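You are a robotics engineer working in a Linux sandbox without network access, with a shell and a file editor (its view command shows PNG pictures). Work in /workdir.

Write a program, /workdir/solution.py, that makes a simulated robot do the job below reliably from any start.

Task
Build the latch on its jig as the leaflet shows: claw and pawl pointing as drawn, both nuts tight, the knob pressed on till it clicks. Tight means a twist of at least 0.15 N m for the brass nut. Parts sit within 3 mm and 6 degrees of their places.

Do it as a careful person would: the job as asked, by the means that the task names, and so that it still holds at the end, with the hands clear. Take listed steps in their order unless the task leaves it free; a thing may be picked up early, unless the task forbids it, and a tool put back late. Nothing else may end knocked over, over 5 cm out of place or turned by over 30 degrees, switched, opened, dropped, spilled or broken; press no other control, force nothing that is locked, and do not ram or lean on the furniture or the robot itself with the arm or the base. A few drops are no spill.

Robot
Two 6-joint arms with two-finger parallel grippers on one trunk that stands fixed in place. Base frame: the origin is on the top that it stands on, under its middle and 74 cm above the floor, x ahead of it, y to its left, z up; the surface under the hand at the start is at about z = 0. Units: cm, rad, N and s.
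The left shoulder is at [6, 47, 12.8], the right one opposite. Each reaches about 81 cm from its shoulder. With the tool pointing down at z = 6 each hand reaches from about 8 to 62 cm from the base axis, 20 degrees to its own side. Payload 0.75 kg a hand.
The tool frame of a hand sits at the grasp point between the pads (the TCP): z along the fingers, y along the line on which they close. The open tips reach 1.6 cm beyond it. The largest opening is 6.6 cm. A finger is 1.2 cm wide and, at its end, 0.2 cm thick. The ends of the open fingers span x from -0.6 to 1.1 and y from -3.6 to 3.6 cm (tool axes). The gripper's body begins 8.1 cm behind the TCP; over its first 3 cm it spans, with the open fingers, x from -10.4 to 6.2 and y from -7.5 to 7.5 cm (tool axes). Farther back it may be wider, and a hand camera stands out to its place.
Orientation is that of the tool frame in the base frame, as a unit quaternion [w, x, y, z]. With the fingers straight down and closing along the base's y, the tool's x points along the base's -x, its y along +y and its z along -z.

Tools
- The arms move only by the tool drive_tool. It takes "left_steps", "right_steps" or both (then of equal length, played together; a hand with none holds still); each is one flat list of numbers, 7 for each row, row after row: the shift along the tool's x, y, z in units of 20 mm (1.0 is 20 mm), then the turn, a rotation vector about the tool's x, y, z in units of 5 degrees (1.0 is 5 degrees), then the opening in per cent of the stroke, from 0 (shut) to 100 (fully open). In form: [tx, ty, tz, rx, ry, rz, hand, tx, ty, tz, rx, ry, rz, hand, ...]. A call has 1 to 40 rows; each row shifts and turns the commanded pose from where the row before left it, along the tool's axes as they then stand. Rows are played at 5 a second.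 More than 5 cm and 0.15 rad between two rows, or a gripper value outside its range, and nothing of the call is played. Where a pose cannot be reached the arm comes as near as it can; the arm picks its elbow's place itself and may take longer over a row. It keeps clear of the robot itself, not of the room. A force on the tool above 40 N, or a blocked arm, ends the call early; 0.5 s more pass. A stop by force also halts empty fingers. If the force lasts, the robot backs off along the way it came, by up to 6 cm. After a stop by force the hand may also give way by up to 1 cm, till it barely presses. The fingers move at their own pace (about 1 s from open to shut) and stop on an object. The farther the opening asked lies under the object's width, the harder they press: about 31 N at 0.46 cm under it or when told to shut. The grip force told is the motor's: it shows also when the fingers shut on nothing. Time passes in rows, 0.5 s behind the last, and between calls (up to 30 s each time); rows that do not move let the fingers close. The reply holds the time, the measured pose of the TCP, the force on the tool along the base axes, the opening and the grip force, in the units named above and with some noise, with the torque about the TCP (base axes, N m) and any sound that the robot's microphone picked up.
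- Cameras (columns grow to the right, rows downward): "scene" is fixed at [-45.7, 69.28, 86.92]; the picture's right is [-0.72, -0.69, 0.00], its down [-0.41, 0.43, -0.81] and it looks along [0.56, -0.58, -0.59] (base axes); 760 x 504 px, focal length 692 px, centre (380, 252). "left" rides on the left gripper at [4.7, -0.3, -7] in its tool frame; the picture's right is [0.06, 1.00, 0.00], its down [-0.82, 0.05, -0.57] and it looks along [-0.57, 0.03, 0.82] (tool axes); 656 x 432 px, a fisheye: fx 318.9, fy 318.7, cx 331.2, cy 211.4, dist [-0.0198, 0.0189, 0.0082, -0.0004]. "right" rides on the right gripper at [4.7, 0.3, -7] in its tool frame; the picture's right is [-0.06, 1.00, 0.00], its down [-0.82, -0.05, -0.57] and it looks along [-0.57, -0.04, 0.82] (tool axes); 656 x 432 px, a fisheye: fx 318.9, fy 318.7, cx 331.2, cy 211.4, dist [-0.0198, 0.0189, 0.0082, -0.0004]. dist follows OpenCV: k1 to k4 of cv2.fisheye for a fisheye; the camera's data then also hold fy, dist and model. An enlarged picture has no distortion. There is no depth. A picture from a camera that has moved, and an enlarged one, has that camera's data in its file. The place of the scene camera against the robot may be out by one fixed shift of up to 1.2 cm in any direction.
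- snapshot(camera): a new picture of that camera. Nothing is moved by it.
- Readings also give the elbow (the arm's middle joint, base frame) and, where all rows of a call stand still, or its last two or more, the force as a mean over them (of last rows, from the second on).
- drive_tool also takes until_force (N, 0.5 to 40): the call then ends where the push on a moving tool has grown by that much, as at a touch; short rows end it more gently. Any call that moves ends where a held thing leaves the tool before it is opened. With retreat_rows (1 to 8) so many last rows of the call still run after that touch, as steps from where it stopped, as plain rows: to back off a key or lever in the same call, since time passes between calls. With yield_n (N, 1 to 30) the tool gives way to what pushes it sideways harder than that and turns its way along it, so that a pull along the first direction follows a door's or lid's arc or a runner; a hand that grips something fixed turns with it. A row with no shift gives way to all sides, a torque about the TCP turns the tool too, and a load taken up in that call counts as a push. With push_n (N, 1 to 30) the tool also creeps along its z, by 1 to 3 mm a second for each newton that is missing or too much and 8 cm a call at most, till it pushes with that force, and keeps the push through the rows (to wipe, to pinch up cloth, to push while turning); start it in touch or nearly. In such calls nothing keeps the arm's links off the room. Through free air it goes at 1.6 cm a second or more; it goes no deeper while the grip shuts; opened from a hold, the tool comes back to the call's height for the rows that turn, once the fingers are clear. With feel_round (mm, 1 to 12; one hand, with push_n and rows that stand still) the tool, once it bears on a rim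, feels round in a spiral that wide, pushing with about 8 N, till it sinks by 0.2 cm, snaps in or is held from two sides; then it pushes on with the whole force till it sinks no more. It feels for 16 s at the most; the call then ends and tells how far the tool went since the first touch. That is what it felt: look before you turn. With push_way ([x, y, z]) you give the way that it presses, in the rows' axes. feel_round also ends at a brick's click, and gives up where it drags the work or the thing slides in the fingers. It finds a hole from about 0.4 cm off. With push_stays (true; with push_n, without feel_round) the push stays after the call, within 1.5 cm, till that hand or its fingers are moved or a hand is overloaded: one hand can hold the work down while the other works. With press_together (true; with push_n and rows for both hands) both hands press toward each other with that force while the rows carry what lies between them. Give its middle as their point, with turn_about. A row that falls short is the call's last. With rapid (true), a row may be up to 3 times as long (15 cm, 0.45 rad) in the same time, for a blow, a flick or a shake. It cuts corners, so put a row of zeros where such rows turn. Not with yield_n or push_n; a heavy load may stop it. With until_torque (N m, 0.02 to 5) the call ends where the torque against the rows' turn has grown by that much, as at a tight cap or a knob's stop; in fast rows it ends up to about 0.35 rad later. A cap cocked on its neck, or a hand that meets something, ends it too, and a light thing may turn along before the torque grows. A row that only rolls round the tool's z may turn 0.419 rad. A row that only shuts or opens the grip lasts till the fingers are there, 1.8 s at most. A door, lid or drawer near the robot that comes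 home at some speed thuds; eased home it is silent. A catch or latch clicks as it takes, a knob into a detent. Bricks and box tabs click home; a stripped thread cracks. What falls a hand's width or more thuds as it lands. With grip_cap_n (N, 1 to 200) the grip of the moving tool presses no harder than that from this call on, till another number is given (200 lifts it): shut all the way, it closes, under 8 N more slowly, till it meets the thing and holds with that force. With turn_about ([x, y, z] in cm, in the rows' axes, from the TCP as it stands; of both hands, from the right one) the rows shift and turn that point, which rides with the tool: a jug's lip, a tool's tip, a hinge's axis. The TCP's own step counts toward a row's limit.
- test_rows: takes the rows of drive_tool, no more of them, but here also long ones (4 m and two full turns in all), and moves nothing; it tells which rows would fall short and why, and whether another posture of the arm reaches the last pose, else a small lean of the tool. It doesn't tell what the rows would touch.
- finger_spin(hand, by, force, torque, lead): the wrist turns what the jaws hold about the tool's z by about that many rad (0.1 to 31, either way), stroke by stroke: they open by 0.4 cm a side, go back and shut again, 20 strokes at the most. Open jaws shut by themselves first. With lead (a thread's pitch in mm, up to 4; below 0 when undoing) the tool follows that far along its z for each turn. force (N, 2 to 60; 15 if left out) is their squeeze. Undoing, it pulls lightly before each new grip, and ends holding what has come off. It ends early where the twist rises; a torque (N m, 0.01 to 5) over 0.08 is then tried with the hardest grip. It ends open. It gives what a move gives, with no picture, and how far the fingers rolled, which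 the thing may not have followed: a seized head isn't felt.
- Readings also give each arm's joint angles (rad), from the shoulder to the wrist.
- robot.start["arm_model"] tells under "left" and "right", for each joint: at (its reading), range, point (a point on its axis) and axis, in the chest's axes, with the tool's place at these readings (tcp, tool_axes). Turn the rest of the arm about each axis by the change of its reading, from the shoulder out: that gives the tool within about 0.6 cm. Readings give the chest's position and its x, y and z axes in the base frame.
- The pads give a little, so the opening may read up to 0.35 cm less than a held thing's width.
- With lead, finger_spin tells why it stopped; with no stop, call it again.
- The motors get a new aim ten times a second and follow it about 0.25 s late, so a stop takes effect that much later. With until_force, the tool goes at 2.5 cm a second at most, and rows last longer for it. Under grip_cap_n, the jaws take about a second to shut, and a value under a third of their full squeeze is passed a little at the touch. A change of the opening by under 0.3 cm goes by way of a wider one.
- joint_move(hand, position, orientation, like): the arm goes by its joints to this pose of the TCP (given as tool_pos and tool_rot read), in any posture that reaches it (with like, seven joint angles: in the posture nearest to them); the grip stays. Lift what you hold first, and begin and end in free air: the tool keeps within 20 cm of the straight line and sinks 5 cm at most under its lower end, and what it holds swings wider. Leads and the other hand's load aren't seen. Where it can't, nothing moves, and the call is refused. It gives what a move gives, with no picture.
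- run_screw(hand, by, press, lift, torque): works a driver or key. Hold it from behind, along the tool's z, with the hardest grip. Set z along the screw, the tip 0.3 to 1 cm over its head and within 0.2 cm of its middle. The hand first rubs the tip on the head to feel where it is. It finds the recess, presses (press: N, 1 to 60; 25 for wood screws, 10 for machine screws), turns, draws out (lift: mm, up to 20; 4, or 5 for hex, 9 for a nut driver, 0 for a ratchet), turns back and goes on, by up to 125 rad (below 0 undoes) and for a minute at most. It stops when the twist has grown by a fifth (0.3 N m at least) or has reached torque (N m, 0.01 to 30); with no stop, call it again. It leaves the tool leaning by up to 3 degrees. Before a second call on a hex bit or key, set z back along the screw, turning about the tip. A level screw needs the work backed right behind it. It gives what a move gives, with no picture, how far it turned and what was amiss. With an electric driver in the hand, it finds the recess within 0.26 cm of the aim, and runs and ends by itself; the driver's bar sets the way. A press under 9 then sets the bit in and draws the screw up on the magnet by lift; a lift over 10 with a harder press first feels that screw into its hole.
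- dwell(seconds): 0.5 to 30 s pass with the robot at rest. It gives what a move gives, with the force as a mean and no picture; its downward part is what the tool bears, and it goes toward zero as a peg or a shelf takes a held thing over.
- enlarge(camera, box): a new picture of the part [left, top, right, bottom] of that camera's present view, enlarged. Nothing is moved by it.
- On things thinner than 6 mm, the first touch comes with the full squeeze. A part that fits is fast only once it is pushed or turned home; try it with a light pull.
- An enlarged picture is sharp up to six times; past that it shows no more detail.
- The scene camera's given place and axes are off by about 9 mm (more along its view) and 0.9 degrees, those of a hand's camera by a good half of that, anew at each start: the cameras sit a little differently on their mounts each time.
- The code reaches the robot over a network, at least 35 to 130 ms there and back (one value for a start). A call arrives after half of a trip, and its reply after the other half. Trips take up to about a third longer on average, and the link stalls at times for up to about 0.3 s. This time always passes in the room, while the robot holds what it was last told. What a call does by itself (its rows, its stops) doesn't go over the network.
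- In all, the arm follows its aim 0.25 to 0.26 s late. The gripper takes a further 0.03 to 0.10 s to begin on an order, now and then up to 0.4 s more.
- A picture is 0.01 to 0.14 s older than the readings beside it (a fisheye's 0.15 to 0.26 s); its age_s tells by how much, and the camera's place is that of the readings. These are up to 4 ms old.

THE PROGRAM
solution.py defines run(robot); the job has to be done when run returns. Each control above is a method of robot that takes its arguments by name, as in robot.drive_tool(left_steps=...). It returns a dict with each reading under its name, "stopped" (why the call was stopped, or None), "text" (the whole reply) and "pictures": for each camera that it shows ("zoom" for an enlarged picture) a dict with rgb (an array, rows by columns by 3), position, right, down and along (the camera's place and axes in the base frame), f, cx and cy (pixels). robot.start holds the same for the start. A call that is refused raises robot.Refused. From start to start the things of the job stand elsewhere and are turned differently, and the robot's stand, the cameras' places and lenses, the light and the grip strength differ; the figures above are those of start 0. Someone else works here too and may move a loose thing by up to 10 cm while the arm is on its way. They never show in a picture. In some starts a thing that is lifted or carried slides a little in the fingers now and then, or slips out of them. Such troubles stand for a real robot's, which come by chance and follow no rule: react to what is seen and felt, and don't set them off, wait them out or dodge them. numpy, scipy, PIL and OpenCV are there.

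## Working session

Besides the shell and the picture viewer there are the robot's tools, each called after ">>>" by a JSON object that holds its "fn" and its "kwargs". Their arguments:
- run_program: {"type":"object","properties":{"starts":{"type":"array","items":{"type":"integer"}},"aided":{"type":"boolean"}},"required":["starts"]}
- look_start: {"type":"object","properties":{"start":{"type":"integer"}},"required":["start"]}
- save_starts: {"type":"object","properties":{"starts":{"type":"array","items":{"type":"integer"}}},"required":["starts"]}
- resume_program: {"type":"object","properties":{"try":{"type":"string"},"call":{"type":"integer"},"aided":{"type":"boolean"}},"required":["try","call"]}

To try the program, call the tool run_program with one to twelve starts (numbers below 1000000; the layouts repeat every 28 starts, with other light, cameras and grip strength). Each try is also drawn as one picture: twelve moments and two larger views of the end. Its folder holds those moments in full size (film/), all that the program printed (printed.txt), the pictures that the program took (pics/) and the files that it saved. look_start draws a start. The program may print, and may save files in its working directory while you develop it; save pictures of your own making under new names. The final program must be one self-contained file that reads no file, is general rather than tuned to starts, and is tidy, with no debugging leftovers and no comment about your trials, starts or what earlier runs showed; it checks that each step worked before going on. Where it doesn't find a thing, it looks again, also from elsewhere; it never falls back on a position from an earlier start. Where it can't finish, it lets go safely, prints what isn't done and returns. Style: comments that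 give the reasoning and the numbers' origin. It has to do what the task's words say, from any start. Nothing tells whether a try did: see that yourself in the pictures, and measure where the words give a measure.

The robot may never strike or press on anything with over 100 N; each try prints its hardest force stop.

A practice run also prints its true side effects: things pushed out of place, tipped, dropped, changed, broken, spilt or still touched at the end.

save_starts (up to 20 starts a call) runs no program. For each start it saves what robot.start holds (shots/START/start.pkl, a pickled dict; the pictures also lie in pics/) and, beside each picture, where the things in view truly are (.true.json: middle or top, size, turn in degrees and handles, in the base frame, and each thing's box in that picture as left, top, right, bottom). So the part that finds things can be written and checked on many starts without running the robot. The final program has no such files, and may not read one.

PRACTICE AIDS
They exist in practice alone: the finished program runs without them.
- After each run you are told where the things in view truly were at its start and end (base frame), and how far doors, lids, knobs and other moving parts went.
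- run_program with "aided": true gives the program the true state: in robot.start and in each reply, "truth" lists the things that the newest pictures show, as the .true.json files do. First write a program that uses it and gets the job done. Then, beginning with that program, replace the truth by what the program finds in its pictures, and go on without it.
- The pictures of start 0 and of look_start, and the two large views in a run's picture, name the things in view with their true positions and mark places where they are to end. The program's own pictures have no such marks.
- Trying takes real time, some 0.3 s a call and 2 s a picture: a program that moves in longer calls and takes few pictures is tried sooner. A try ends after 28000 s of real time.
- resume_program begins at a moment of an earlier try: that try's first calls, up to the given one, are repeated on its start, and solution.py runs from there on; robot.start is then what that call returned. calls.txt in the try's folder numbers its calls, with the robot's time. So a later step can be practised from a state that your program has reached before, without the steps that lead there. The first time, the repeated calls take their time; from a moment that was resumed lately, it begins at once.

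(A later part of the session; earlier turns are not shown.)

```bash
cd /workdir && cat src/i_hands.py src/g_find.py
```

```text
# ----------------------------------------------------------------------------------------------
# Taking parts up and setting them down.
# ----------------------------------------------------------------------------------------------
FINGERTIPS = [(3.8, y, TIP) for y in (-15, 15)]
SLIDE = (4, 1, 7), (4, 12, 4)  # how a part can stray between the pads (mm and degrees, in the tool's axes)
ASKEW = (3, 3, 7), (8, 8, 10)  # how a part may lie on the jig if it has not gone home
SWUNG = (2, 2, 0.2), (0.2, 0.2, 10)  # how a lever may have moved on its bolt


def apart(A, B, points):
    """How far each of these points of a body lies, at pose A, from where it lies at pose B."""
    return apply(A, points) - apply(B, points)


class Hands(Planner):
    def look(self, arm, thing, around=(), stray=None):
        """One picture of the thing and of what is around it; says whether the thing was made out."""
        view = self.picture(arm, thing.middle(), max(thing.shape.radius() + 25, 75 * bool(around)))
        for other in around:
            self.see(arm, view, other, least=0.6)
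        return self.see(arm, view, thing, least=0.6, stray=stray)

    @staticmethod
    def creep(arm, T, distances, away=UP):
        """Near a pose by way of these distances from it, correcting the aim at each; False if held back.

        Friction swallows a small step back, but joints that keep turning one way follow any correction.
        """
        for mm in distances:
            arm.follow(arm.line(shift(*mm * away) @ T, 4), rest=1)
            note('creep', mm, apart(arm.T, shift(*mm * away) @ T, FINGERTIPS).mean(0))
            if apart(arm.T, shift(*mm * away) @ T, FINGERTIPS).mean(0) @ away > 3.5 and arm.force @ away > 6:
                return False
            arm.learn_lag(0.5)
        return True

    def refind(self, arm, thing):
        """Look at a part that lies loose, allowing that it has been moved a little."""
        self.filter.loosen(thing, *lying_doubt(thing, 2, 3))
        if not self.look(arm, thing, stray=ASKEW if thing.holder else lying_doubt(thing, 6, 8)):
            raise Missing(thing)

    def take_hold(self, thing, arm, grip):
        before = thing.T
        self.travel(arm, arm.joints_for(thing.T @ grip.T @ shift(0, 0, -STANDOFF), slack=0.05))
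        arm.set_opening(grip.width + SPARE)
        self.refind(arm, thing)
        note('refound', np.abs(apart(thing.T @ grip.T, before @ grip.T, FINGERTIPS)).max())
        if self.effort(arm, thing.T, grip, self.obstacles(arm, ignore=[thing]), STANDOFF, least=-1.5) == math.inf:
            raise Trouble(f'the {thing.kind} needs another grip')
        away = -(thing.T @ grip.T)[:3, 2]
        # The last look is from just over the part, so that the arm's errors have no way left to change.
        self.creep(arm, thing.T @ grip.T, (28, 20), away)
        self.filter.loosen(thing, 0.2, 0.3)
        if not self.look(arm, thing, stray=lying_doubt(thing, 4, 6)):
            raise Missing(thing)
        if not self.creep(arm, thing.T @ grip.T, (13, 8, 4), away):
            raise Trouble(f'the fingers are held back over the {thing.kind}')
        arm.follow(arm.line(thing.T @ grip.T, 2), rest=1)
        arm.set_opening(0)
        note('grip', thing.kind, arm.opening, grip.width, twist(inv(thing.T @ grip.T) @ arm.T))
        if not max(grip.width - 4, 1) < arm.opening < grip.width + 3:
            arm.set_opening(grip.width + SPARE)
            raise Trouble(f'the fingers did not close well on the {thing.kind}')
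        self.filter.hand_over(thing, arm)
        arm.load = thing
        self.filter.loosen(thing, (0.4, 1.0, 0.4), 2.0)

    def pick(self, thing, arm, grip):
        self.take_hold(thing, arm, grip)
        arm.follow(arm.line(raised(arm.T, STANDOFF), 6), rest=2)
        self.check_load(arm)

    def sees_load(self, arm, around=(), touched=False):
        """See how the part sits in the fingers. It may slide at any time, and a touch swings it between the pads."""
        thing = arm.load
        before = thing.local
        pinch = apply(inv(thing.local), (3.8, 0, TIP - 3))
        self.filter.loosen(thing, 0.5 if touched else 0.15, (0.5, 4.0 if touched else 0.7, 0.5), pinch)
        if thing.kind == 'bolt':  # its shank is round, so little keeps it from turning between the pads
            self.filter.loosen(thing, 0, (0, 0, 6), axes=thing.local[:3, :3])
        seen = self.look(arm, thing, around, SLIDE) or self.look(arm, thing, stray=1.8 * np.array(SLIDE))
        note('load', thing.kind, arm.opening, apart(thing.local, before, thing.shape.middle()), np.degrees(twist(thing.local @ inv(before))[3:]))
        return seen

    def check_load(self, arm, around=(), touched=False):
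        if not self.sees_load(arm, around, touched):
            raise Trouble(f'the {arm.load.kind} cannot be made out in the hand')

    def let_go(self, arm, holder, spare=SPARE):
        thing, arm.load = arm.load, None
        self.filter.hand_over(thing, holder)
        arm.set_opening(arm.opening + 1 + spare)

    @staticmethod
    def back_out(arm, mm):
        arm.follow(arm.line(arm.T @ shift(0, 0, -mm), 6), rest=2)

    def set_down(self, arm, T):
        """Put what the hand holds on the table at T. It goes down till it touches, wherever it sits in the fingers."""
        thing = arm.load
        self.travel(arm, arm.joints_for(raised(T, 35) @ inv(thing.local), slack=0.09))
        heights = (14, 8, 4) if self.sees_load(arm) else range(28, 0, -4)
        if self.creep(arm, T @ inv(thing.local), heights):
            arm.follow(arm.line(raised(T, -0.5) @ inv(thing.local), 2), rest=2)
        self.let_go(arm, None)
        thing.local, thing.propped = thing.shape.resting(T), KINDS[thing.kind].propped
        tumble = np.linalg.norm(apart(thing.local, T, thing.shape.middle()))
        self.filter.put(thing, None, thing.local, *lying_doubt(thing, 3 + tumble / 4, 4 + tumble / 3))
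        self.back_out(arm, RISE[thing.kind])
        stray = lying_doubt(thing, 6, 8)
        if not ((tumble < 5 and self.look(arm, thing, stray=stray)) or self.look_again(thing, stray)):
            raise Missing(thing)

    def put_away(self, arm):
        """Set down what the hand holds, flat if this grip allows it, on the handiest free place within reach."""
        thing, obstacles = arm.load, self.obstacles(arm, parked=True)
        grip = Grip(inv(thing.local), arm.opening, 0.0)
        for lie, spot in itertools.product((thing.shape.resting(thing.T), thing.T), self.free_spots(thing)):
            efforts = [(self.effort(arm, raised(T, 3), grip, obstacles, STANDOFF), T) for T in lying_at(thing, lie, spot)]
            effort, T = min(efforts, key=lambda pair: pair[0])
            if effort < 3 and self.permitted(arm, T @ grip.T):
                return self.set_down(arm, T)
        raise Trouble(f'there is no place for the {thing.kind}')


# ----------------------------------------------------------------------------------------------
# Finding the things: patches of the right colour say where to try a shape, its edges say whether it is there.
# ----------------------------------------------------------------------------------------------
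class Kind(NamedTuple):
    colour: str
    count: int
    period: float = 360.0  # the turn after which it looks the same; 0 if it is round
    topples: float = 0.0   # a fall may leave it turned over by this much
    propped: bool = False  # it may lie on its rest from the start, or lean on it


KINDS = {  # each before those that it may lie on
    'jig': Kind('grey', 1), 'bracket': Kind('grey', 1, propped=True), 'strap': Kind('blue', 1, 180, propped=True),
    'bracket rest': Kind('grey', 1, 180), 'pawl': Kind('grey', 1, 360, 180), 'claw': Kind('brass', 1, 360, 180),
    'bolt': Kind('grey', 2, 60, 90), 'nut': Kind('brass', 2, 0, 90), 'knob': Kind('red', 1, 0, 90),
}
TABLE = (20, 640, -620, 520)  # x from, to, y from, to: all of it that the arms can reach
BEHIND_LEAFLET = 200.0  # the leaflet's stand takes up this much of the table, from its foot to the wall


def lying_doubt(thing, mm, degrees):
    """How well a loose thing is known: its place and turn by so much, its height and lean by how it lies."""
    height, lean = (5.0, 6.0) if thing.propped else (0.4, 1.5) if thing.toppled() else (0.1, 0.15)
    return (mm, mm, height), (lean, lean, degrees if KINDS[thing.kind].period or thing.toppled() else 0.1)


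def stands_out(kind, thing):
    """Whether a part of this kind would show as a patch of its own if it lay on the thing."""
    if 'rest' in thing.kind:
        return kind == 'bracket' or KINDS[kind].colour != 'grey'
    return thing.kind in KINDS and KINDS[thing.kind].colour != KINDS[kind].colour


def patches(mask):
    """The pixels of each patch in a mask that is more than a speck."""
    _, labels, stats, _ = cv2.connectedComponentsWithStats(cv2.morphologyEx(mask.astype(np.uint8), cv2.MORPH_OPEN, None))
    return [np.argwhere(labels == label)[:, ::-1] for label in np.flatnonzero(stats[1:, cv2.CC_STAT_AREA] > 80) + 1]


def fills(view, body, colour, blind):
    """Whether the body's visible outline holds its colour, with little more of that round it."""
    scale = view.scale(apply(body.T, body.shape.middle()))
    outline, mask = view.silhouette(body), view.colours()[colour][~blind]
    inside, round_it = outline[~blind], (grown(outline, 4 * scale) & ~grown(outline, 1.5 * scale))[~blind]
    return (inside.sum() > 0.3 * outline.sum() and mask[inside].mean() > 0.5
            and mask[round_it].sum() < 0.3 * round_it.sum())


class Finder(Room):
    def __init__(self, robot):
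        super().__init__(robot)
        self.jig = None
        self.upset = set()  # the kinds of which a part has gone astray, and so may lie anyhow

    def known(self, kind):
        return [thing for thing in self.things if thing.kind == kind]

    def missing(self, kinds):
        return [kind for kind in kinds if len(self.known(kind)) < KINDS[kind].count]

    def add(self, kind, T, mm, degrees):
        thing = Thing(kind)
        self.filter.put(thing, None, T, mm, degrees)
        self.things.append(thing)
        return thing

    def blind(self, arm, view, bodies):
        """The pixels that show these bodies, the robot, or nothing of the table."""
        mask = np.zeros(view.size[::-1], np.uint8)
        other = self.other(arm)
        for ball in np.vstack([MAST, arm.foot(), other.foot(), other.balls(other.q, STROKE)[0]]):
            point = apply(inv(view.T), ball[:3])
            if point[2] > 1.5 * ball[3] and view.inside(view.pixels(point), -600):
                cv2.circle(mask, view.pixels(point).astype(int).tolist(), int(view.f * ball[3] / point[2]), 1, -1)
        x, y, _ = view.on_level(np.indices(view.size).T).transpose(2, 0, 1)
        mask = (mask > 0) | (x < TABLE[0] - 40) | (x > TABLE[1] + 40) | (y < TABLE[2] - 40) | (y > TABLE[3] + 40)
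        for foot in self.arms:
            mask |= np.hypot(x - foot.shoulder[0], y - foot.shoulder[1]) < 115
        for body in bodies:
            mask |= grown(view.silhouette(body), 20 if body.shape is SHAPES['leaflet'] else 5)
        return mask

    def try_patch(self, arm, view, thing, pixels, blind):
        """Fit the thing, at its height and as it leans, to a patch; returns its trace if that is convincing."""
        shape, others, middle = thing.shape, self.in_front(arm), thing.middle()
        centre = view.on_level(pixels.mean(0), middle[2])
        period = 360 if thing.toppled() else KINDS[thing.kind].period
        guesses = [shift(*centre) @ turn('z', angle) @ shift(*-middle) @ thing.T
                   for angle in np.arange(0, period or 1, np.clip(400 / shape.radius(), 5, 15))]
        if not 0.3 < len(pixels) / max(view.silhouette(Body(shape, guesses[0])).sum(), 1) < 3.5:
            return None
        doubt = spread(guesses[0], shape.middle(), (10, 10, 0.01), 1)
        traces = []
        for _, T in likeliest(view, shape, guesses, doubt, 0.7 * shape.radius() * view.scale(centre), others)[:4]:
            # The camera's own place may be out, so even what lies flat gets some freedom.
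            mm, degrees = np.hypot(lying_doubt(thing, 3, 4), [[self.unsure(arm)], [self.unsure(arm) / 5]])
            traces.append(fit(view, Body(shape, T), T, spread(T, shape.middle(), mm, degrees), others, 9))
        best = max(traces, key=Trace.support)
        # The less of it there is to see, the better that has to fit.
        convincing = best.shown > 0.45 and best.support() > 0.55 + 0.45 * (1 - best.shown)
        return best if convincing and fills(view, best.body, KINDS[thing.kind].colour, blind) else None

    def identify(self, arm, view, kind, pixels, blind, under):
        """Try a patch for each way that a thing of this kind may lie, on the table or on what is under it."""
        thing, fits = Thing(kind), []
        thing.propped = KINDS[kind].propped or bool(under)
        lies = [np.eye(4)]
        if kind in self.upset and KINDS[kind].topples:
            lies.append(thing.shape.resting(turn('x', KINDS[kind].topples)))
        top = max((apply(other.T, other.dots)[:, 2].max() for other in under), default=0)
        for lie, level in itertools.product(lies, np.arange(REST_HEIGHT / 2 * KINDS[kind].propped, top + 7, 12)):
            thing.local = raised(lie, level)
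            trace = self.try_patch(arm, view, thing, pixels, blind)
            if trace:
                note('patch', kind, tilt_of(lie), level, trace.support(), trace.shown)
                fits.append((trace.support(), trace.body.T))
        if not fits:
            return None
        thing.local = max(fits, key=lambda pair: pair[0])[1]
        if not thing.propped:  # lay it flat, and move it along the camera's ray to the table
            pixel = view.project(thing.middle())
            thing.local = thing.shape.resting(thing.local)
            thing.local = shift(*view.on_level(pixel, thing.middle()[2]) - thing.middle()) @ thing.local
        self.filter.put(thing, None, thing.local, *lying_doubt(thing, 3 + 2 * self.unsure(arm), 3 + self.unsure(arm) / 4))
        if under:
            self.filter.loosen(thing, top / 4, 0)
        return thing if self.see(arm, view, thing) else None

    def unsure(self, arm):
        """How far (mm) this arm's picture of the table may be out."""
        J = (adjoint(inv(pose(arm.T[:3, 3] * (1, 1, 0)))) @ self.filter.slopes(arm))[:3]
        return math.sqrt(np.trace(J @ self.filter.P @ J.T) / 3)

    def recognise(self, arm, view, kinds):
        """Add the things of these kinds that the picture shows and that are not known yet; returns them."""
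        found = []
        for kind in self.missing(kinds):
            bearers = {thing: grown(view.silhouette(thing), 8) for thing in self.things
                       if kind in self.upset and stands_out(kind, thing)}
            blind = self.blind(arm, view, [body for body in self.in_front(arm) if body not in bearers])
            for pixels in patches(view.colours()[KINDS[kind].colour] & ~blind):
                under = [thing for thing, mask in bearers.items() if mask[pixels[:, 1], pixels[:, 0]].any()]
                thing = self.missing([kind]) and self.identify(arm, view, kind, pixels, blind, under)
                if thing:
                    found.append(thing)
                    self.things.append(thing)
                    if kind == 'strap' and not self.known('strap rest'):  # all but hidden under it
                        self.add('strap rest', shift(*thing.T[:2, 3], 0) @ turn('z', yaw_of(thing.T)), 1, 1)
        return found

    def survey(self, kinds, near, afresh=False):
        """Look over the table, outwards from that point, till these kinds are all there."""
        x0, x1, y0, y1 = TABLE
        cells = np.insert(np.mgrid[x0 + 30:x1 - 50:40, y0 + 50:y1 - 100:40].reshape(2, -1).T, 2, 0.0, axis=1)
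        for x, y, radius in [(0, 0, 70)] + [(*arm.shoulder[:2], 120) for arm in self.arms]:
            cells = cells[np.hypot(cells[:, 0] - x, cells[:, 1] - y) > radius]
        for leaflet in self.known('leaflet'):
            x, y, _ = apply(inv(leaflet.T), cells).T
            cells = cells[(np.abs(x) > 220) | (y < -15)]
        while len(cells) and self.missing(kinds):
            distances = cdist(cells, cells)
            best = ((distances < 150).sum(1) - np.linalg.norm(cells - near, axis=1) / 15).argmax()
            unseen = distances[best] > 70
            for arm in self.arms[::1 if cells[best, 1] > -20 else -1]:
                posture = self.viewpoint(arm, cells[best], *((330, (35, 25, 45)) if afresh else (400, (10, 20, 30))))
                if posture is not None:
                    self.travel(arm, posture)
                    view = self.picture(arm, cells[best], 200)
                    for jig in self.known('jig'):
                        self.see(arm, view, jig)
                    found = self.recognise(arm, view, KINDS if self.known('leaflet') else kinds)
                    # A place counts as seen if a part there would not be cut by the fingers or the picture's rim.
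                    margin = 35 * view.scale(cells[best])
                    covered = grown(view.silhouette(Body(fingers_shape(arm.opening), arm.T)), margin)
                    pixels = view.project(cells)
                    x, y = np.clip(pixels, 0, view.size - 1).astype(int).T
                    unseen &= ~view.inside(pixels, margin) | covered[y, x]
                    for thing in found:  # with so many ways to lie, a second and closer look has to agree
                        if thing.kind in self.upset and not self.look_again(thing, lying_doubt(thing, 4, 8)):
                            self.things.remove(thing)
                    break
            cells = cells[unseen]

    def learn_arm(self, arm, jig):
        """Pictures of the jig from three sides tell this arm's errors apart."""
        x, y, _ = jig.middle() - arm.shoulder
        facing, seen = math.degrees(math.atan2(y, x)), 0
        for distance, side in ((320, 0), (230, -45), (230, 45), (260, 0), (260, -25), (260, 25)):
            posture = self.viewpoint(arm, jig.middle(), distance, (30, 40, 20), facing + side + np.array([-15, 0, 15]))
            if posture is not None:
                self.travel(arm, posture)
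                seen += self.see(arm, self.picture(arm, jig.middle(), 100), jig, least=0.65)
            if seen == 3:
                return
        if seen < 2:
            raise Trouble(f'the {arm.side} hand cannot make out the jig')

    def find_leaflet(self, leaflet):
        """The leaflet matters as an obstacle only, so it is fitted on its own, whole in one picture."""
        guess, shape = leaflet.T, leaflet.shape
        doubt = spread(guess, (0, 0, 0), (20, 40, 1), (0.7, 0.7, 3))
        for arm in self.arms[::1 if guess[1, 3] > -30 else -1]:
            posture = self.viewpoint(arm, leaflet.middle(), 400, (55, 45, 65), range(-50, 51, 10))
            if posture is not None:
                self.travel(arm, posture)
                view = self.picture(arm, leaflet.middle(), 300)
                trace = locate(view, shape, guess, doubt, self.in_front(arm)[-1:])
                if trace.support() > 0.7:
                    leaflet.local = trace.body.T
                    return

    def get_bearings(self):
        for arm in self.arms[::-1]:
            self.park(arm)
            if not self.see_fingers(arm):
                self.travel(arm, arm.tucked(0.4))
                self.see_fingers(arm)
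        for afresh in (False, True):
            self.survey(['jig'], near=(330, 0, 0), afresh=afresh)
        if not self.known('jig'):
            raise Trouble('the jig is not to be found')
        self.jig = self.known('jig')[0]
        if not self.known('leaflet'):
            self.add('leaflet', self.jig.T @ shift(0, 125, 0), 1, 1)  # it stands behind the jig
        (leaflet,) = self.known('leaflet')
        self.wall = leaflet.T[0, 3] + BEHIND_LEAFLET
        for arm in self.arms:
            self.learn_arm(arm, self.jig)
        self.find_leaflet(leaflet)
        self.wall = leaflet.T[0, 3] + BEHIND_LEAFLET
        self.find_parts(self.jig.middle())

    def find_parts(self, near):
        for afresh in (False, True):
            self.survey([kind for kind in KINDS if kind != 'bracket rest'], near, afresh)

    def look_again(self, thing, stray):
        """Look for a thing near its place from other sides; says whether it is there."""
        middle = thing.middle()
        for arm, slants in itertools.product(self.arms[::1 if middle[1] > 0 else -1], ((10, 20), (35, 45, 25))):
            posture = self.viewpoint(arm, middle, 200, slants)
            if posture is not None:
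                self.travel(arm, posture)
                view = self.picture(arm, middle, 90)
                self.see(arm, view, self.jig)
                if self.see(arm, view, thing, least=0.65, stray=stray):
                    return True
        return False
```

```bash
cd /workdir && cat src/a_geom.py src/b_shapes.py; cat dev/q4.py dev/log.py dev/full.py dev/r1.py mk.sh
```

```text
import contextlib
import itertools
import math
from typing import NamedTuple

import cv2
import numpy as np
from scipy.linalg import block_diag
from scipy.spatial import ConvexHull
from scipy.spatial.distance import cdist
from scipy.spatial.transform import Rotation


# ----------------------------------------------------------------------------------------------
# Poses. Lengths are in mm, poses are 4 x 4 matrices, and angles are in degrees unless noted.
# ----------------------------------------------------------------------------------------------
UP = np.array([0.0, 0.0, 1.0])


def pose(p=(0, 0, 0), R=None):
    T = np.eye(4)
    T[:3, 3] = p
    if R is not None:
        T[:3, :3] = R
    return T


def turn(axis, degrees):
    i, j = {'x': (1, 2), 'y': (2, 0), 'z': (0, 1)}[axis]
    T = np.eye(4)
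    T[i, i] = T[j, j] = math.cos(math.radians(degrees))
    T[j, i] = math.sin(math.radians(degrees))
    T[i, j] = -T[j, i]
    return T


def shift(x, y, z):
    return pose((x, y, z))


def inv(T):
    return pose(-T[:3, :3].T @ T[:3, 3], T[:3, :3].T)


def apply(T, points):
    return np.asarray(points, float) @ T[:3, :3].T + T[:3, 3]


def twist(T):
    """The shift (mm) and the rotation vector (rad) of a pose."""
    return np.r_[T[:3, 3], Rotation.from_matrix(T[:3, :3]).as_rotvec()]


def untwist(v):
    return pose(v[:3], Rotation.from_rotvec(v[3:]).as_matrix())


def blend(A, B, mm, degrees=3.0):
    """Poses on the straight way from A (left out) to B, in steps of at most that size."""
    way = twist(inv(A) @ B)
    count = max(math.ceil(np.linalg.norm(way[:3]) / mm), math.ceil(np.degrees(np.linalg.norm(way[3:])) / degrees), 1)
    return [A @ untwist(way * (i + 1) / count) for i in range(count)]


def raised(T, mm):
    return shift(0, 0, mm) @ T


def unit(v):
    return v / (np.linalg.norm(v, axis=-1, keepdims=True) + 1e-12)


def cross(a, b):
    a, b = np.asarray(a), np.asarray(b)
    return a[..., [1, 2, 0]] * b[..., [2, 0, 1]] - a[..., [2, 0, 1]] * b[..., [1, 2, 0]]


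def yaw_of(T):
    return np.degrees(np.arctan2(T[1, 0] - T[0, 1], T[0, 0] + T[1, 1]))


def tilt_of(T):
    return np.degrees(np.arccos(np.clip(T[2, 2], -1, 1)))


def wrap(angle, period=360.0):
    return (angle + period / 2) % period - period / 2


def adjoint(T):
    """Carries a small twist from the frame T into the frame that T is given in."""
    R, p = T[:3, :3], T[:3, 3]
    return np.block([[R, cross(p, R.T).T], [np.zeros((3, 3)), R]])


# ----------------------------------------------------------------------------------------------
# Shapes: stacks of rings, kept as edges (to be found in pictures) and triangles (which hide them).
# ----------------------------------------------------------------------------------------------
class Shape:
    def __init__(self, edges, sides, weight, triangles, normals):
        self.edges = edges          # (n, 2, 3) end points
        self.sides = sides          # (n, 2, 3) normals of the two faces that meet there
        self.weight = weight        # (n, 2) trust in the edge as an outline and as a crease
        self.triangles = triangles  # (m, 3, 3)
        self.normals = normals      # (m, 3) outward; a triangle wound against it is a hole

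    def __add__(self, other):
        return Shape(*(np.concatenate(pair) for pair in zip(vars(self).values(), vars(other).values())))

    def at(self, T):
        R = T[:3, :3]
        return Shape(apply(T, self.edges), self.sides @ R.T, self.weight,
                     apply(T, self.triangles), self.normals @ R.T)

    def trusted(self, factor):
        return Shape(self.edges, self.sides, self.weight * factor, self.triangles, self.normals)

    def corners(self):
        return self.edges.reshape(-1, 3)

    def middle(self):
        return (self.corners().min(0) + self.corners().max(0)) / 2

    def radius(self):
        return np.linalg.norm(self.corners() - self.middle(), axis=1).max()

    def dots(self, spacing):
        """Points along the edges, about so far apart."""
        counts = (np.linalg.norm(self.edges[:, 1] - self.edges[:, 0], axis=1) / spacing).astype(int) + 2
        points = np.concatenate([np.linspace(a, b, n) for (a, b), n in zip(self.edges, counts)])
        return points[np.unique(np.round(points / spacing), axis=0, return_index=True)[1]]

    def grounded(self, T):
        """That pose, raised or lowered till the shape touches the table."""
        return raised(T, -apply(T, self.corners())[:, 2].min())

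    def resting(self, T):
        """The pose in which the shape comes to rest on the table if it is let go at T."""
        volumes = np.linalg.det(self.triangles)
        centre = volumes @ self.triangles.sum(1) / (4 * volumes.sum())
        planes, down = ConvexHull(self.corners() - centre).equations, -T[2, :3]
        for _ in range(8):  # it tips onto the face of its hull that its weight points through
            down = planes[(planes[:, :3] @ down / -planes[:, 3]).argmax(), :3]
        pivot = min(apply(T, self.corners()), key=lambda corner: corner[2])
        tipping = Rotation.align_vectors([-UP], [T[:3, :3] @ down])[0].as_matrix()
        return self.grounded(pose(pivot, tipping) @ shift(*-pivot) @ T)


def loft(outlines, heights, crease=0.3):
    """The solid through outlines of equally many corners, lowest first; clockwise ones make a hole."""
    ring = np.array([np.c_[o, np.full(len(o), z)] for o, z in zip(outlines, heights)], float)
    ahead = np.roll(ring, -1, axis=1)
    wall = unit(cross(ahead[1:] - ring[:-1], ring[1:] - ahead[:-1]))
    lid = np.broadcast_to(UP, (1,) + ring.shape[1:])
    faces = np.concatenate([-lid, wall, lid])

    def join(*columns):
        return np.stack(columns, axis=2).reshape(-1, len(columns), 3)

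    edges = np.concatenate([join(ring, ahead), join(ring[:-1], ring[1:])])
    sides = np.concatenate([join(faces[:-1], faces[1:]), join(np.roll(wall, 1, axis=1), wall)])
    sharp = (sides[:, 0] * sides[:, 1]).sum(1) < 0.85
    ends, next_ends = ring[[0, -1]], ahead[[0, -1]]
    triangles = np.concatenate([
        join(ring[:-1], ahead[:-1], ahead[1:]), join(ring[:-1], ahead[1:], ring[1:]),
        join(ends[:1] * UP, next_ends[:1], ends[:1]), join(ends[1:] * UP, ends[1:], next_ends[1:])])
    normals = np.concatenate([wall, wall, -lid, lid]).reshape(-1, 3)
    return Shape(edges, sides, np.c_[np.ones(len(edges)), crease * sharp], triangles, normals)


def inset(outline, by):
    along = unit(np.roll(outline, -1, axis=0) - outline)
    left = along[:, ::-1] * [-1, 1]
    before = np.roll(left, 1, axis=0)
    return outline + by * (left + before) / (1 + (left * before).sum(1, keepdims=True))


def plate(outline, z0, z1, bevel=0.0, holes=(), crease=0.3):
    shape = None
    for o in [np.array(outline, float)] + [h[::-1] for h in holes]:
        if bevel:
            part = loft([inset(o, bevel), o, o, inset(o, bevel)], [z0, z0 + bevel, z1 - bevel, z1], crease)
        else:
            part = loft([o, o], [z0, z1], crease)
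        shape = part if shape is None else shape + part
    return shape


def circle(x, y, radius, corners=24, first=0.0):
    a = np.radians(first) + np.arange(corners) * 2 * np.pi / corners
    return np.c_[x + radius * np.cos(a), y + radius * np.sin(a)]


def box(x0, x1, y0, y1):
    return np.array([(x0, y0), (x1, y0), (x1, y1), (x0, y1)], float)


def turned(profile, x=0.0, y=0.0, corners=32, bore=False, crease=0.3):
    """A solid of revolution (or a bore) from (radius, height) pairs."""
    return loft([circle(x, y, r, corners)[::-1 if bore else 1] for r, _ in profile], [z for _, z in profile], crease)


def hidden(points, shape):
    """Which points are covered by the shape; both are given in the camera's frame."""
    corners = shape.triangles.reshape(-1, 3)
    if not len(points) or corners[:, 2].min() > points[:, 2].max():
        return np.zeros(len(points), bool)
    if corners[:, 2].min() > 1:
        rays, own = points[:, :2] / points[:, 2:], corners[:, :2] / corners[:, 2:]
        if (rays.min(0) > own.max(0)).any() or (rays.max(0) < own.min(0)).any():
            return np.zeros(len(points), bool)
    a, b, c = shape.triangles.transpose(1, 0, 2)
    depth = (shape.normals * a).sum(1)
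    front = depth < 0
    a, b, c, normals, depth = a[front], b[front], c[front], shape.normals[front], depth[front]
    winding = np.sign((cross(b - a, c - a) * normals).sum(1)).astype(np.float32)
    # The points are drawn 0.4 mm towards the camera, so that their own faces do not hide them.
    p = (points - 0.4 * unit(points)).astype(np.float32)
    hit = p @ normals.T.astype(np.float32) < depth - 0.05
    for u, v in ((a, b), (b, c), (c, a)):
        hit &= p @ (cross(u, v) * winding[:, None]).T.astype(np.float32) < 0
    return hit @ winding > 0.5


# ----------------------------------------------------------------------------------------------
# The things of the job. The sizes were measured in hand-camera pictures from several sides.
# Every part is drawn as it lies in the leaflet's view from above: x to the right, y to the back.
# ----------------------------------------------------------------------------------------------
PIVOTS = np.array([(-34.05, -3.5), (34.05, 3.5)])  # the pawl's bolt and the claw's bolt
POCKET_FLOOR, JIG_TOP = 22.0, 30.4
HEAD, SHOULDER, BOLT_LENGTH = 8.0, 19.7, 37.0
SHEET, LEVER, STRAP = 2.9, 8.4, 4.0  # thickness of the bracket, of pawl and claw, of the strap
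PIN, PIN_TOP = (-18.4, 28.3), 20.2
NUT_HEIGHT, KNOB_HEIGHT = 15.9, 26.0
FLANGE = shift(0, 53.6, 0) @ turn('x', 66.3)  # x along the flange, y up its outer face, z into it
REST_HEIGHT = 12.0
TIP = 14.5  # how far the fingers' ends lie beyond the TCP


def jig_shape():
    corners = ((51.2, -21.6, -90), (51.2, 42.4, 0), (-51.2, 42.4, 90), (-51.2, -21.6, 180))
    top = np.concatenate([circle(x, y, 3.7, 12, first)[:4] for x, y, first in corners])
    base = plate(box(-74.7, 74.7, -49.2, 49.9), -0.2, 10.7, 0.9)
    base.weight[base.edges[:, :, 2].max(1) < 2] *= 0.3  # its foot is lost in its own shadow
    shape = base + plate(box(-54.9, 54.9, -25.4, 46.1), 10.7, POCKET_FLOOR).trusted(0.4)
    shape += plate(top, POCKET_FLOOR, JIG_TOP, 0, [circle(x, y, 11.8, 6) for x, y in PIVOTS], crease=0.5)
    shape += plate(box(-43.15, 37.15, -46.8, -30.7), 10.7, 10.71, crease=1.0)  # the label
    for x in (-66.15, 66.15):
        for y in (-39.65, 40.25):
            shape += turned([(5.2, 10.7), (5.2, 14.8), (4.6, 15.4)], x, y, 16).trusted(0.3)
    return shape


def bracket_shape():
    outline = [(-49.6, 52.0), (-46.8, 44.3), (-47.9, 37.4), (-52.9, 32.3), (-59.8, 30.3), (-65.9, 30.3),
               (-65.8, 24.3), (-46.9, -14.4), (-41.9, -18.5), (20.0, -51.4), (26.0, -51.6), (26.9, -48.7),
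               (21.9, -40.8), (22.8, -32.6), (30.0, -27.5), (39.0, -30.3), (46.3, -40.6), (52.2, -43.5),
               (59.0, -41.4), (58.8, -33.5), (30.1, 52.2)]
    holes = [circle(*PIVOTS[0], 6.84), circle(*PIVOTS[1], 5.9), circle(-28.9, 19.5, 3.15, 16),
             circle(-18.8, 4.4, 3.15, 16), circle(50.1, -34.5, 4.1, 16)]
    hook = [(-0.5, 1.2), (13.4, 1.2), (13.4, 11.3), (5.6, 11.3), (5.6, 16.2), (8.1, 16.2), (8.1, 20), (-0.5, 20)]
    return (plate(outline, 0, SHEET, 0.35, holes)
            + plate(box(-49.9, 29.7, 1, 18.9), 0, 2.4, 0.3).at(FLANGE).trusted(0.6)
            + plate(hook, 0, 2.3, 0.3).at(shift(42.5, 8.6, 0) @ turn('z', 107.5) @ turn('x', 102)).trusted(0.3))


def pawl_shape():
    outline = [(-25.4, 22.3), (-10.7, -1.2), (-8.3, -6.7), (-3.6, -10.0), (2.2, -10.4), (45.3, -2.1),
               (45.0, 3.7), (7.3, 11.1), (-11.2, 33.3), (-19.2, 37.2), (-26.9, 31.3)]
    return (plate(outline, 0, LEVER, 0.55, [circle(0, 0, 5.8)], crease=0.6)
            + turned([(2.95, LEVER), (2.95, PIN_TOP - 0.9), (2.05, PIN_TOP)], *PIN, corners=20, crease=0.6))


def claw_shape():
    outline = [(-20, -2), (-15, -7), (-17, -29), (-13, -43), (-8, -43), (-7, -20), (-2, -15.5), (6, -15.5),
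               (11, -20), (11, -38), (15.9, -38), (18, -17), (8.1, -1.5), (7.6, 3.1), (4.9, 6.6), (0.6, 8.2),
               (-2.9, 7.5), (-5.7, 5.7), (-6.9, 4), (-21, 4)]
    return plate(outline, 0, LEVER, 0.55, [circle(0, 0, 5.8)])


def strap_shape():
    half = np.linalg.norm(PIVOTS[1])
    outline = np.r_[circle(half, 0, 9.5, 12, -90)[:7], circle(-half, 0, 9.5, 12, 90)[:7]]
    return plate(outline, 0, STRAP, 0.55, [circle(-half, 0, 4.5), circle(half, 0, 4.5)])


def rest_shape(length):
    """Two bars and the low link between them, on which the bracket or the strap lies ready."""
    return (plate(box(-30, -20, -length / 2, length / 2), 0, REST_HEIGHT, 0.4)
            + plate(box(20, 30, -length / 2, length / 2), 0, REST_HEIGHT, 0.4)
            + plate(box(-20, 20, -5, 5), 0, 6, 0.4).trusted(0.3))


def leaflet_shape():
    """The board, leaning back from the middle of its foot. The unseen ribs make its face an obstacle."""
    ribs = [plate(box(-200, 200, y, y + 27), -1.5, -1).trusted(0) for y in range(27, 270, 54)]
    return sum(ribs, plate(box(-210, 210, 0, 297), -2, 0, crease=1.0)).at(shift(0, 0, 4) @ turn('x', 61.5))


def fingers_shape(opening, slack=0.0):
    """Both fingers in the tool's frame, each grown by slack. Only their wedges are true to size."""
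    wedge = [(-26, -15.85, 16.95, 3.95, 19.0), (TIP, -1.2, 8.8, -0.15, 1.55)]  # z, x from, to, y from, to
    root = [(-62, -18, 22, 7.5, 27), (-54, -24, 29, 7, 27), (-46, -23, 30, 6, 26), (-38, -20, 21, 5.2, 23), wedge[0]]
    fingers = []
    for side, (levels, trust) in itertools.product((1, -1), ((wedge, 1), (root, 0))):
        outlines = [box(x0 - slack, x1 + slack, *sorted(side * (opening / 2 + y) for y in (y0 - slack, y1 + slack)))
                    for _, x0, x1, y0, y1 in levels]
        fingers.append(loft(outlines, [level[0] + slack for level in levels], 0.5).trusted(trust))
    shape = sum(fingers[1:], fingers[0])
    shape.weight[shape.edges[:, :, 2].max(1) < -20] = 0
    return shape


SHAPES = {
    'leaflet': leaflet_shape(), 'bracket rest': rest_shape(60), 'strap rest': rest_shape(40),
    'jig': jig_shape(), 'bracket': bracket_shape(), 'pawl': pawl_shape(), 'claw': claw_shape(), 'strap': strap_shape(),
    'bolt': plate(circle(0, 0, 10.97, 6), 0, HEAD, 0.55, crease=0.6) + turned(
        [(5.38, HEAD), (5.38, SHOULDER - 1.35), (3.97, SHOULDER), (3.97, BOLT_LENGTH - 1.1), (2.87, BOLT_LENGTH)],
        crease=0.6),
    'nut': turned([(9.4, 0), (10.25, 1), (10.25, NUT_HEIGHT - 1), (9.4, NUT_HEIGHT)], crease=0.5) + turned(
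        [(5.1, 0), (4.4, 0.7), (4.4, NUT_HEIGHT - 0.7), (5.1, NUT_HEIGHT)], bore=True, crease=0.5),
    'knob': turned([(7.35, 0), (7.95, 0.6), (7.95, 14), (9.17, 18.2), (9.17, 23), (7, KNOB_HEIGHT)]),
}
import sys,time; sys.path.insert(0,'/workdir')
import solution as S, numpy as np, json, pickle,glob
from solution import *
class R:
    Refused=Exception
    start=pickle.load(open('/workdir/shots/0/start.pkl','rb'))
    def test_rows(self,**k): return {'text':'','stopped':None}
for k in CROSSWISE:
    t=Thing(k); t.local=t.shape.resting(turn('x',KINDS[k].topples)); print(k,'tilt %.1f'%tilt_of(t.local), t.middle(), 'upright', tilt_of(t.shape.resting(turn('x',3))))
    for p in CROSSWISE[k]:
        g=crosswise_grips(t,p,range(-50,41,10)); print('   ',len(g),len(crosswise_grips(t,p,STEEP)), [(l,round(tilt_of(t.shape.resting(untwist(np.r_[0,0,0,np.radians(l)*g[0].T[:3,1]]))))) for l in (-85,-80,-75,-70,-50,-40,-30,-25,-20,20,25,30,40,50,70,75,80,85)])
for k in ('bracket','strap'): print(k,tilt_of(SHAPES[k].resting(turn('x',8))),SHAPES[k].resting(np.eye(4))[2,3], tilt_of(SHAPES[k].resting(turn('x',180))))
b=restore('/workdir/runs/024_start3/cp_bearings.pkl',Counting(R())); b.upset=set()
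b.park=lambda a:None
for t in b.things: t.propped=False
rng=np.random.default_rng(int(sys.argv[1]))
for k in CROSSWISE:
    t=b.known(k)[0]; keep=t.local
    for i in range(6):
        t.local=lying_at(t,t.shape.resting(turn('x',KINDS[k].topples)),keep[:3,3]*(1,1,0)+np.r_[rng.normal(0,20,2),0],[rng.uniform(0,360)])[0]
        out=[];t0=time.time()
        for j in range(3):
            p=b.plan_righting(t)
            if not p: out.append(None);break
            out.append('%s cost %.1f lean %.0f w %.0f pick %.0f put %.0f'%(p.arm.side[0],p.cost,tilt_of(p.goal),p.grip.width,tilt_of(t.T@p.grip.T@DOWN),tilt_of(p.goal@p.grip.T@DOWN)))
            t.local=t.shape.resting(p.goal)
            if not t.toppled(): break
        print(k,keep[:2,3].round(),out,'%.1fs'%(time.time()-t0))
    t.local=keep


# ---- dev tail
import pickle, time, os
np.set_printoptions(precision=2, suppress=True, linewidth=170)
T0 = time.time()
DEV = dict(n=0, last=None, robot=None, clock=0, truth=None)
def say(*a):
    with open('log.txt', 'a') as f: print('%5.0f' % DEV['clock'], *a, file=f)
def overlay(view, name):
    im = view.rgb.copy()
    for at, good in view.marks:
        for p, g in zip(at, good): cv2.circle(im, (int(p[0]*16), int(p[1]*16)), 10, (0,255,0) if g else (255,0,255), -1, cv2.LINE_AA, 4)
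    cv2.imwrite(name, im[..., ::-1], [cv2.IMWRITE_JPEG_QUALITY, 85])
def marks(t):
    at, _ = t.place()
    return at, (np.clip(2.5*t.strength,0,1)*(np.abs(t.misses()) < max(1.1, 0.3*t.scale)) > .5) if hasattr(t,'strength') else np.zeros(len(at),bool)
_locate = locate
def locate(view, shape, expected, cov, others=()):
    t = _locate(view, shape, expected, cov, others)
    DEV.setdefault('all', []).append((t, t.support(), surprise(expected, t.body.T, cov), apply(t.body.T, shape.middle()) - apply(expected, shape.middle()), np.degrees(twist(t.body.T @ inv(expected))[3:]), inv(view.T) @ t.body.T))
    return t
_observe = Filter.observe
def observe(self, arm, view, thing, others=(), least=0.55, stray=None):
    DEV['all'] = []
    ok = _observe(self, arm, view, thing, others, least, stray)
    t, sup, sur, d, r, DEV['frozen'] = DEV['all'][-1 if DEV.pop('strayed', 0) or not ok else 0]; DEV['all'] = []
    if t.shown < .05: return ok
    if ok:
        t = Trace(view, Body(thing.shape, thing.T), [o for o in others if o is not thing])
        if len(t.points): t.search(2.5)
    else: t.body.T = view.T @ DEV['frozen']
    if not hasattr(view, 'no'): DEV['n'] += 1; view.no = DEV['n']; view.marks = []
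    if len(t.points): view.marks.append(marks(t))
    if DEV.get('save', True): overlay(view, 'v%03d.jpg' % view.no)
    say('  v%d %s %s %s sup %.2f shown %.2f sur %.0f' % (view.no, arm.side[0], thing.kind, 'ok' if ok else 'NO', sup, t.shown, sur), d, r, 'post %.2f' % t.support() if ok else '', true_of(thing))
    return ok
Filter.observe = observe
def dump(room, name):
    pickle.dump(dict(things=[(t.kind, t.T) for t in room.things], errors={a.side: a.errors for a in room.arms}, q={a.side: a.q for a in room.arms}), open(name, 'wb'))

def note(*a):
    if a[0] == 'STRAYED': DEV['strayed'] = 1
    say(*[('%.2f' % x if isinstance(x, float) else x) for x in a])
class Counting:
    def __init__(self, robot): self._r = robot; self.start = robot.start; self.n = 0
    def __getattr__(self, name):
        if name == 'Refused': return self._r.Refused
        f = getattr(self._r, name)
        def g(**kw):
            self.n += 1
            if DEV['clock'] > DEV.get('limit', 1900): raise RuntimeError('dev time limit')
            try: r = f(**kw)
            except Exception as e: say('  ! REFUSED', name, e); raise
            if 'clock' in r: DEV['clock'] = r['clock']
            if 'truth' in r: DEV['truth'] = r['truth']
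            if name != 'test_rows' and (r['stopped'] or any(w in r['text'] for w in ('click', 'thud', 'sound', 'short', 'crack', 'heard'))): say('  ! call', self.n, name, r['stopped'], '|', ' / '.join(l for l in r['text'].split('\n') if not l.startswith(('left_', 'right_', 'chest', 'clock')))[:300])
            return r
        return g
class _P(pickle.Pickler):
    def persistent_id(self, o):
        if isinstance(o, Counting): return 'robot'
        if isinstance(o, type) and globals().get(o.__name__) is o and o.__module__ == Thing.__module__: return 'class ' + o.__name__
        for k, v in SHAPES.items():
            if o is v: return 'shape ' + k
def checkpoint(room, name):
    import resource
    say('CHECKPOINT', name, 'call', room.robot.n, 'wall %.0f cpu %.0f rss %d MB' % (time.time() - T0, time.process_time(), resource.getrusage(0).ru_maxrss / 1024))
    with open('cp_%s.pkl' % name.replace(' ', '_'), 'wb') as f: _P(f).dump((room, room.robot.n))
def restore(path, robot):
    class U(pickle.Unpickler):
        def persistent_load(self, pid):
            return robot if pid == 'robot' else globals()[pid[6:]] if pid.startswith('class') else SHAPES[pid[6:]]
    room, n = U(open(path, 'rb')).load(); robot.n = n
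    return room
NAMES = {'latch bracket': 'bracket', 'pivot bolt': 'bolt', 'forked claw': 'claw', 'latch pawl': 'pawl', 'cover strap': 'strap', 'brass nut': 'nut', 'release knob': 'knob'}
def true_of(thing):
    c = [(np.array(t['centre']) * 10 - thing.middle(), t) for t in DEV['truth'] or [] if NAMES.get(t['name']) == thing.kind]
    if not c: return ''
    d, t = min(c, key=lambda p: np.linalg.norm(p[0]))
    return '| true %s yaw %.0f tilt %.0f' % (np.round(d, 1), wrap(t['yaw'] - yaw_of(thing.T), KINDS[thing.kind].period or 1e-9), t['tilt'])

MOVES = []
_play = Arm.play
def play(self, rows, rest, **stops):
    try: _play(self, rows, rest, **stops)
    finally: MOVES.append((self.side, DEV['clock'], len(rows), rest, self.aim.copy(), self.wanted.copy(), self.q.copy(), self.heading.copy(), self.lag.copy(), self.weight_torques(self.q), self.force.copy(), self.opening, self.load and self.load.kind, self.aim_known, __import__('sys')._getframe(2).f_code.co_name, self.screws(self.q), self.T[:3, 3]))
Arm.play = play
_run = run
def run(robot):
    import traceback
    try: _run(Counting(robot))
    except Exception as e:
        say(traceback.format_exc()); print(repr(e))
    say('END wall %.0f cpu %.0f' % (time.time() - T0, time.process_time()))
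    pickle.dump(MOVES, open('moves.pkl', 'wb'))

def run(robot):
    import traceback
    r = Counting(robot)
    b = restore('/workdir/runs/021_start1/cp_strap.pkl', r)
    say(b.arms[0].told[:3, 3], b.arms[1].told[:3, 3], robot.start.get('left_tool_pos'), robot.start.get('right_tool_pos'))
    b.wall = b.known('leaflet')[0].T[0, 3] + 200
    for a in b.arms: a.setbacks = []; a.set_out = (a.q, a.q)
    try:
        for step in STEPS[6:8]:
            b.persist(b.fit, step); checkpoint(b, step.name)
    except Exception as e:
        say(traceback.format_exc()); print(repr(e))
#!/bin/bash
# usage: mk.sh [extra files]; builds solution.py
cd /workdir; cat src/[a-z]_*.py "$@" > solution.py; python3 -m py_compile solution.py && wc -l solution.py
```

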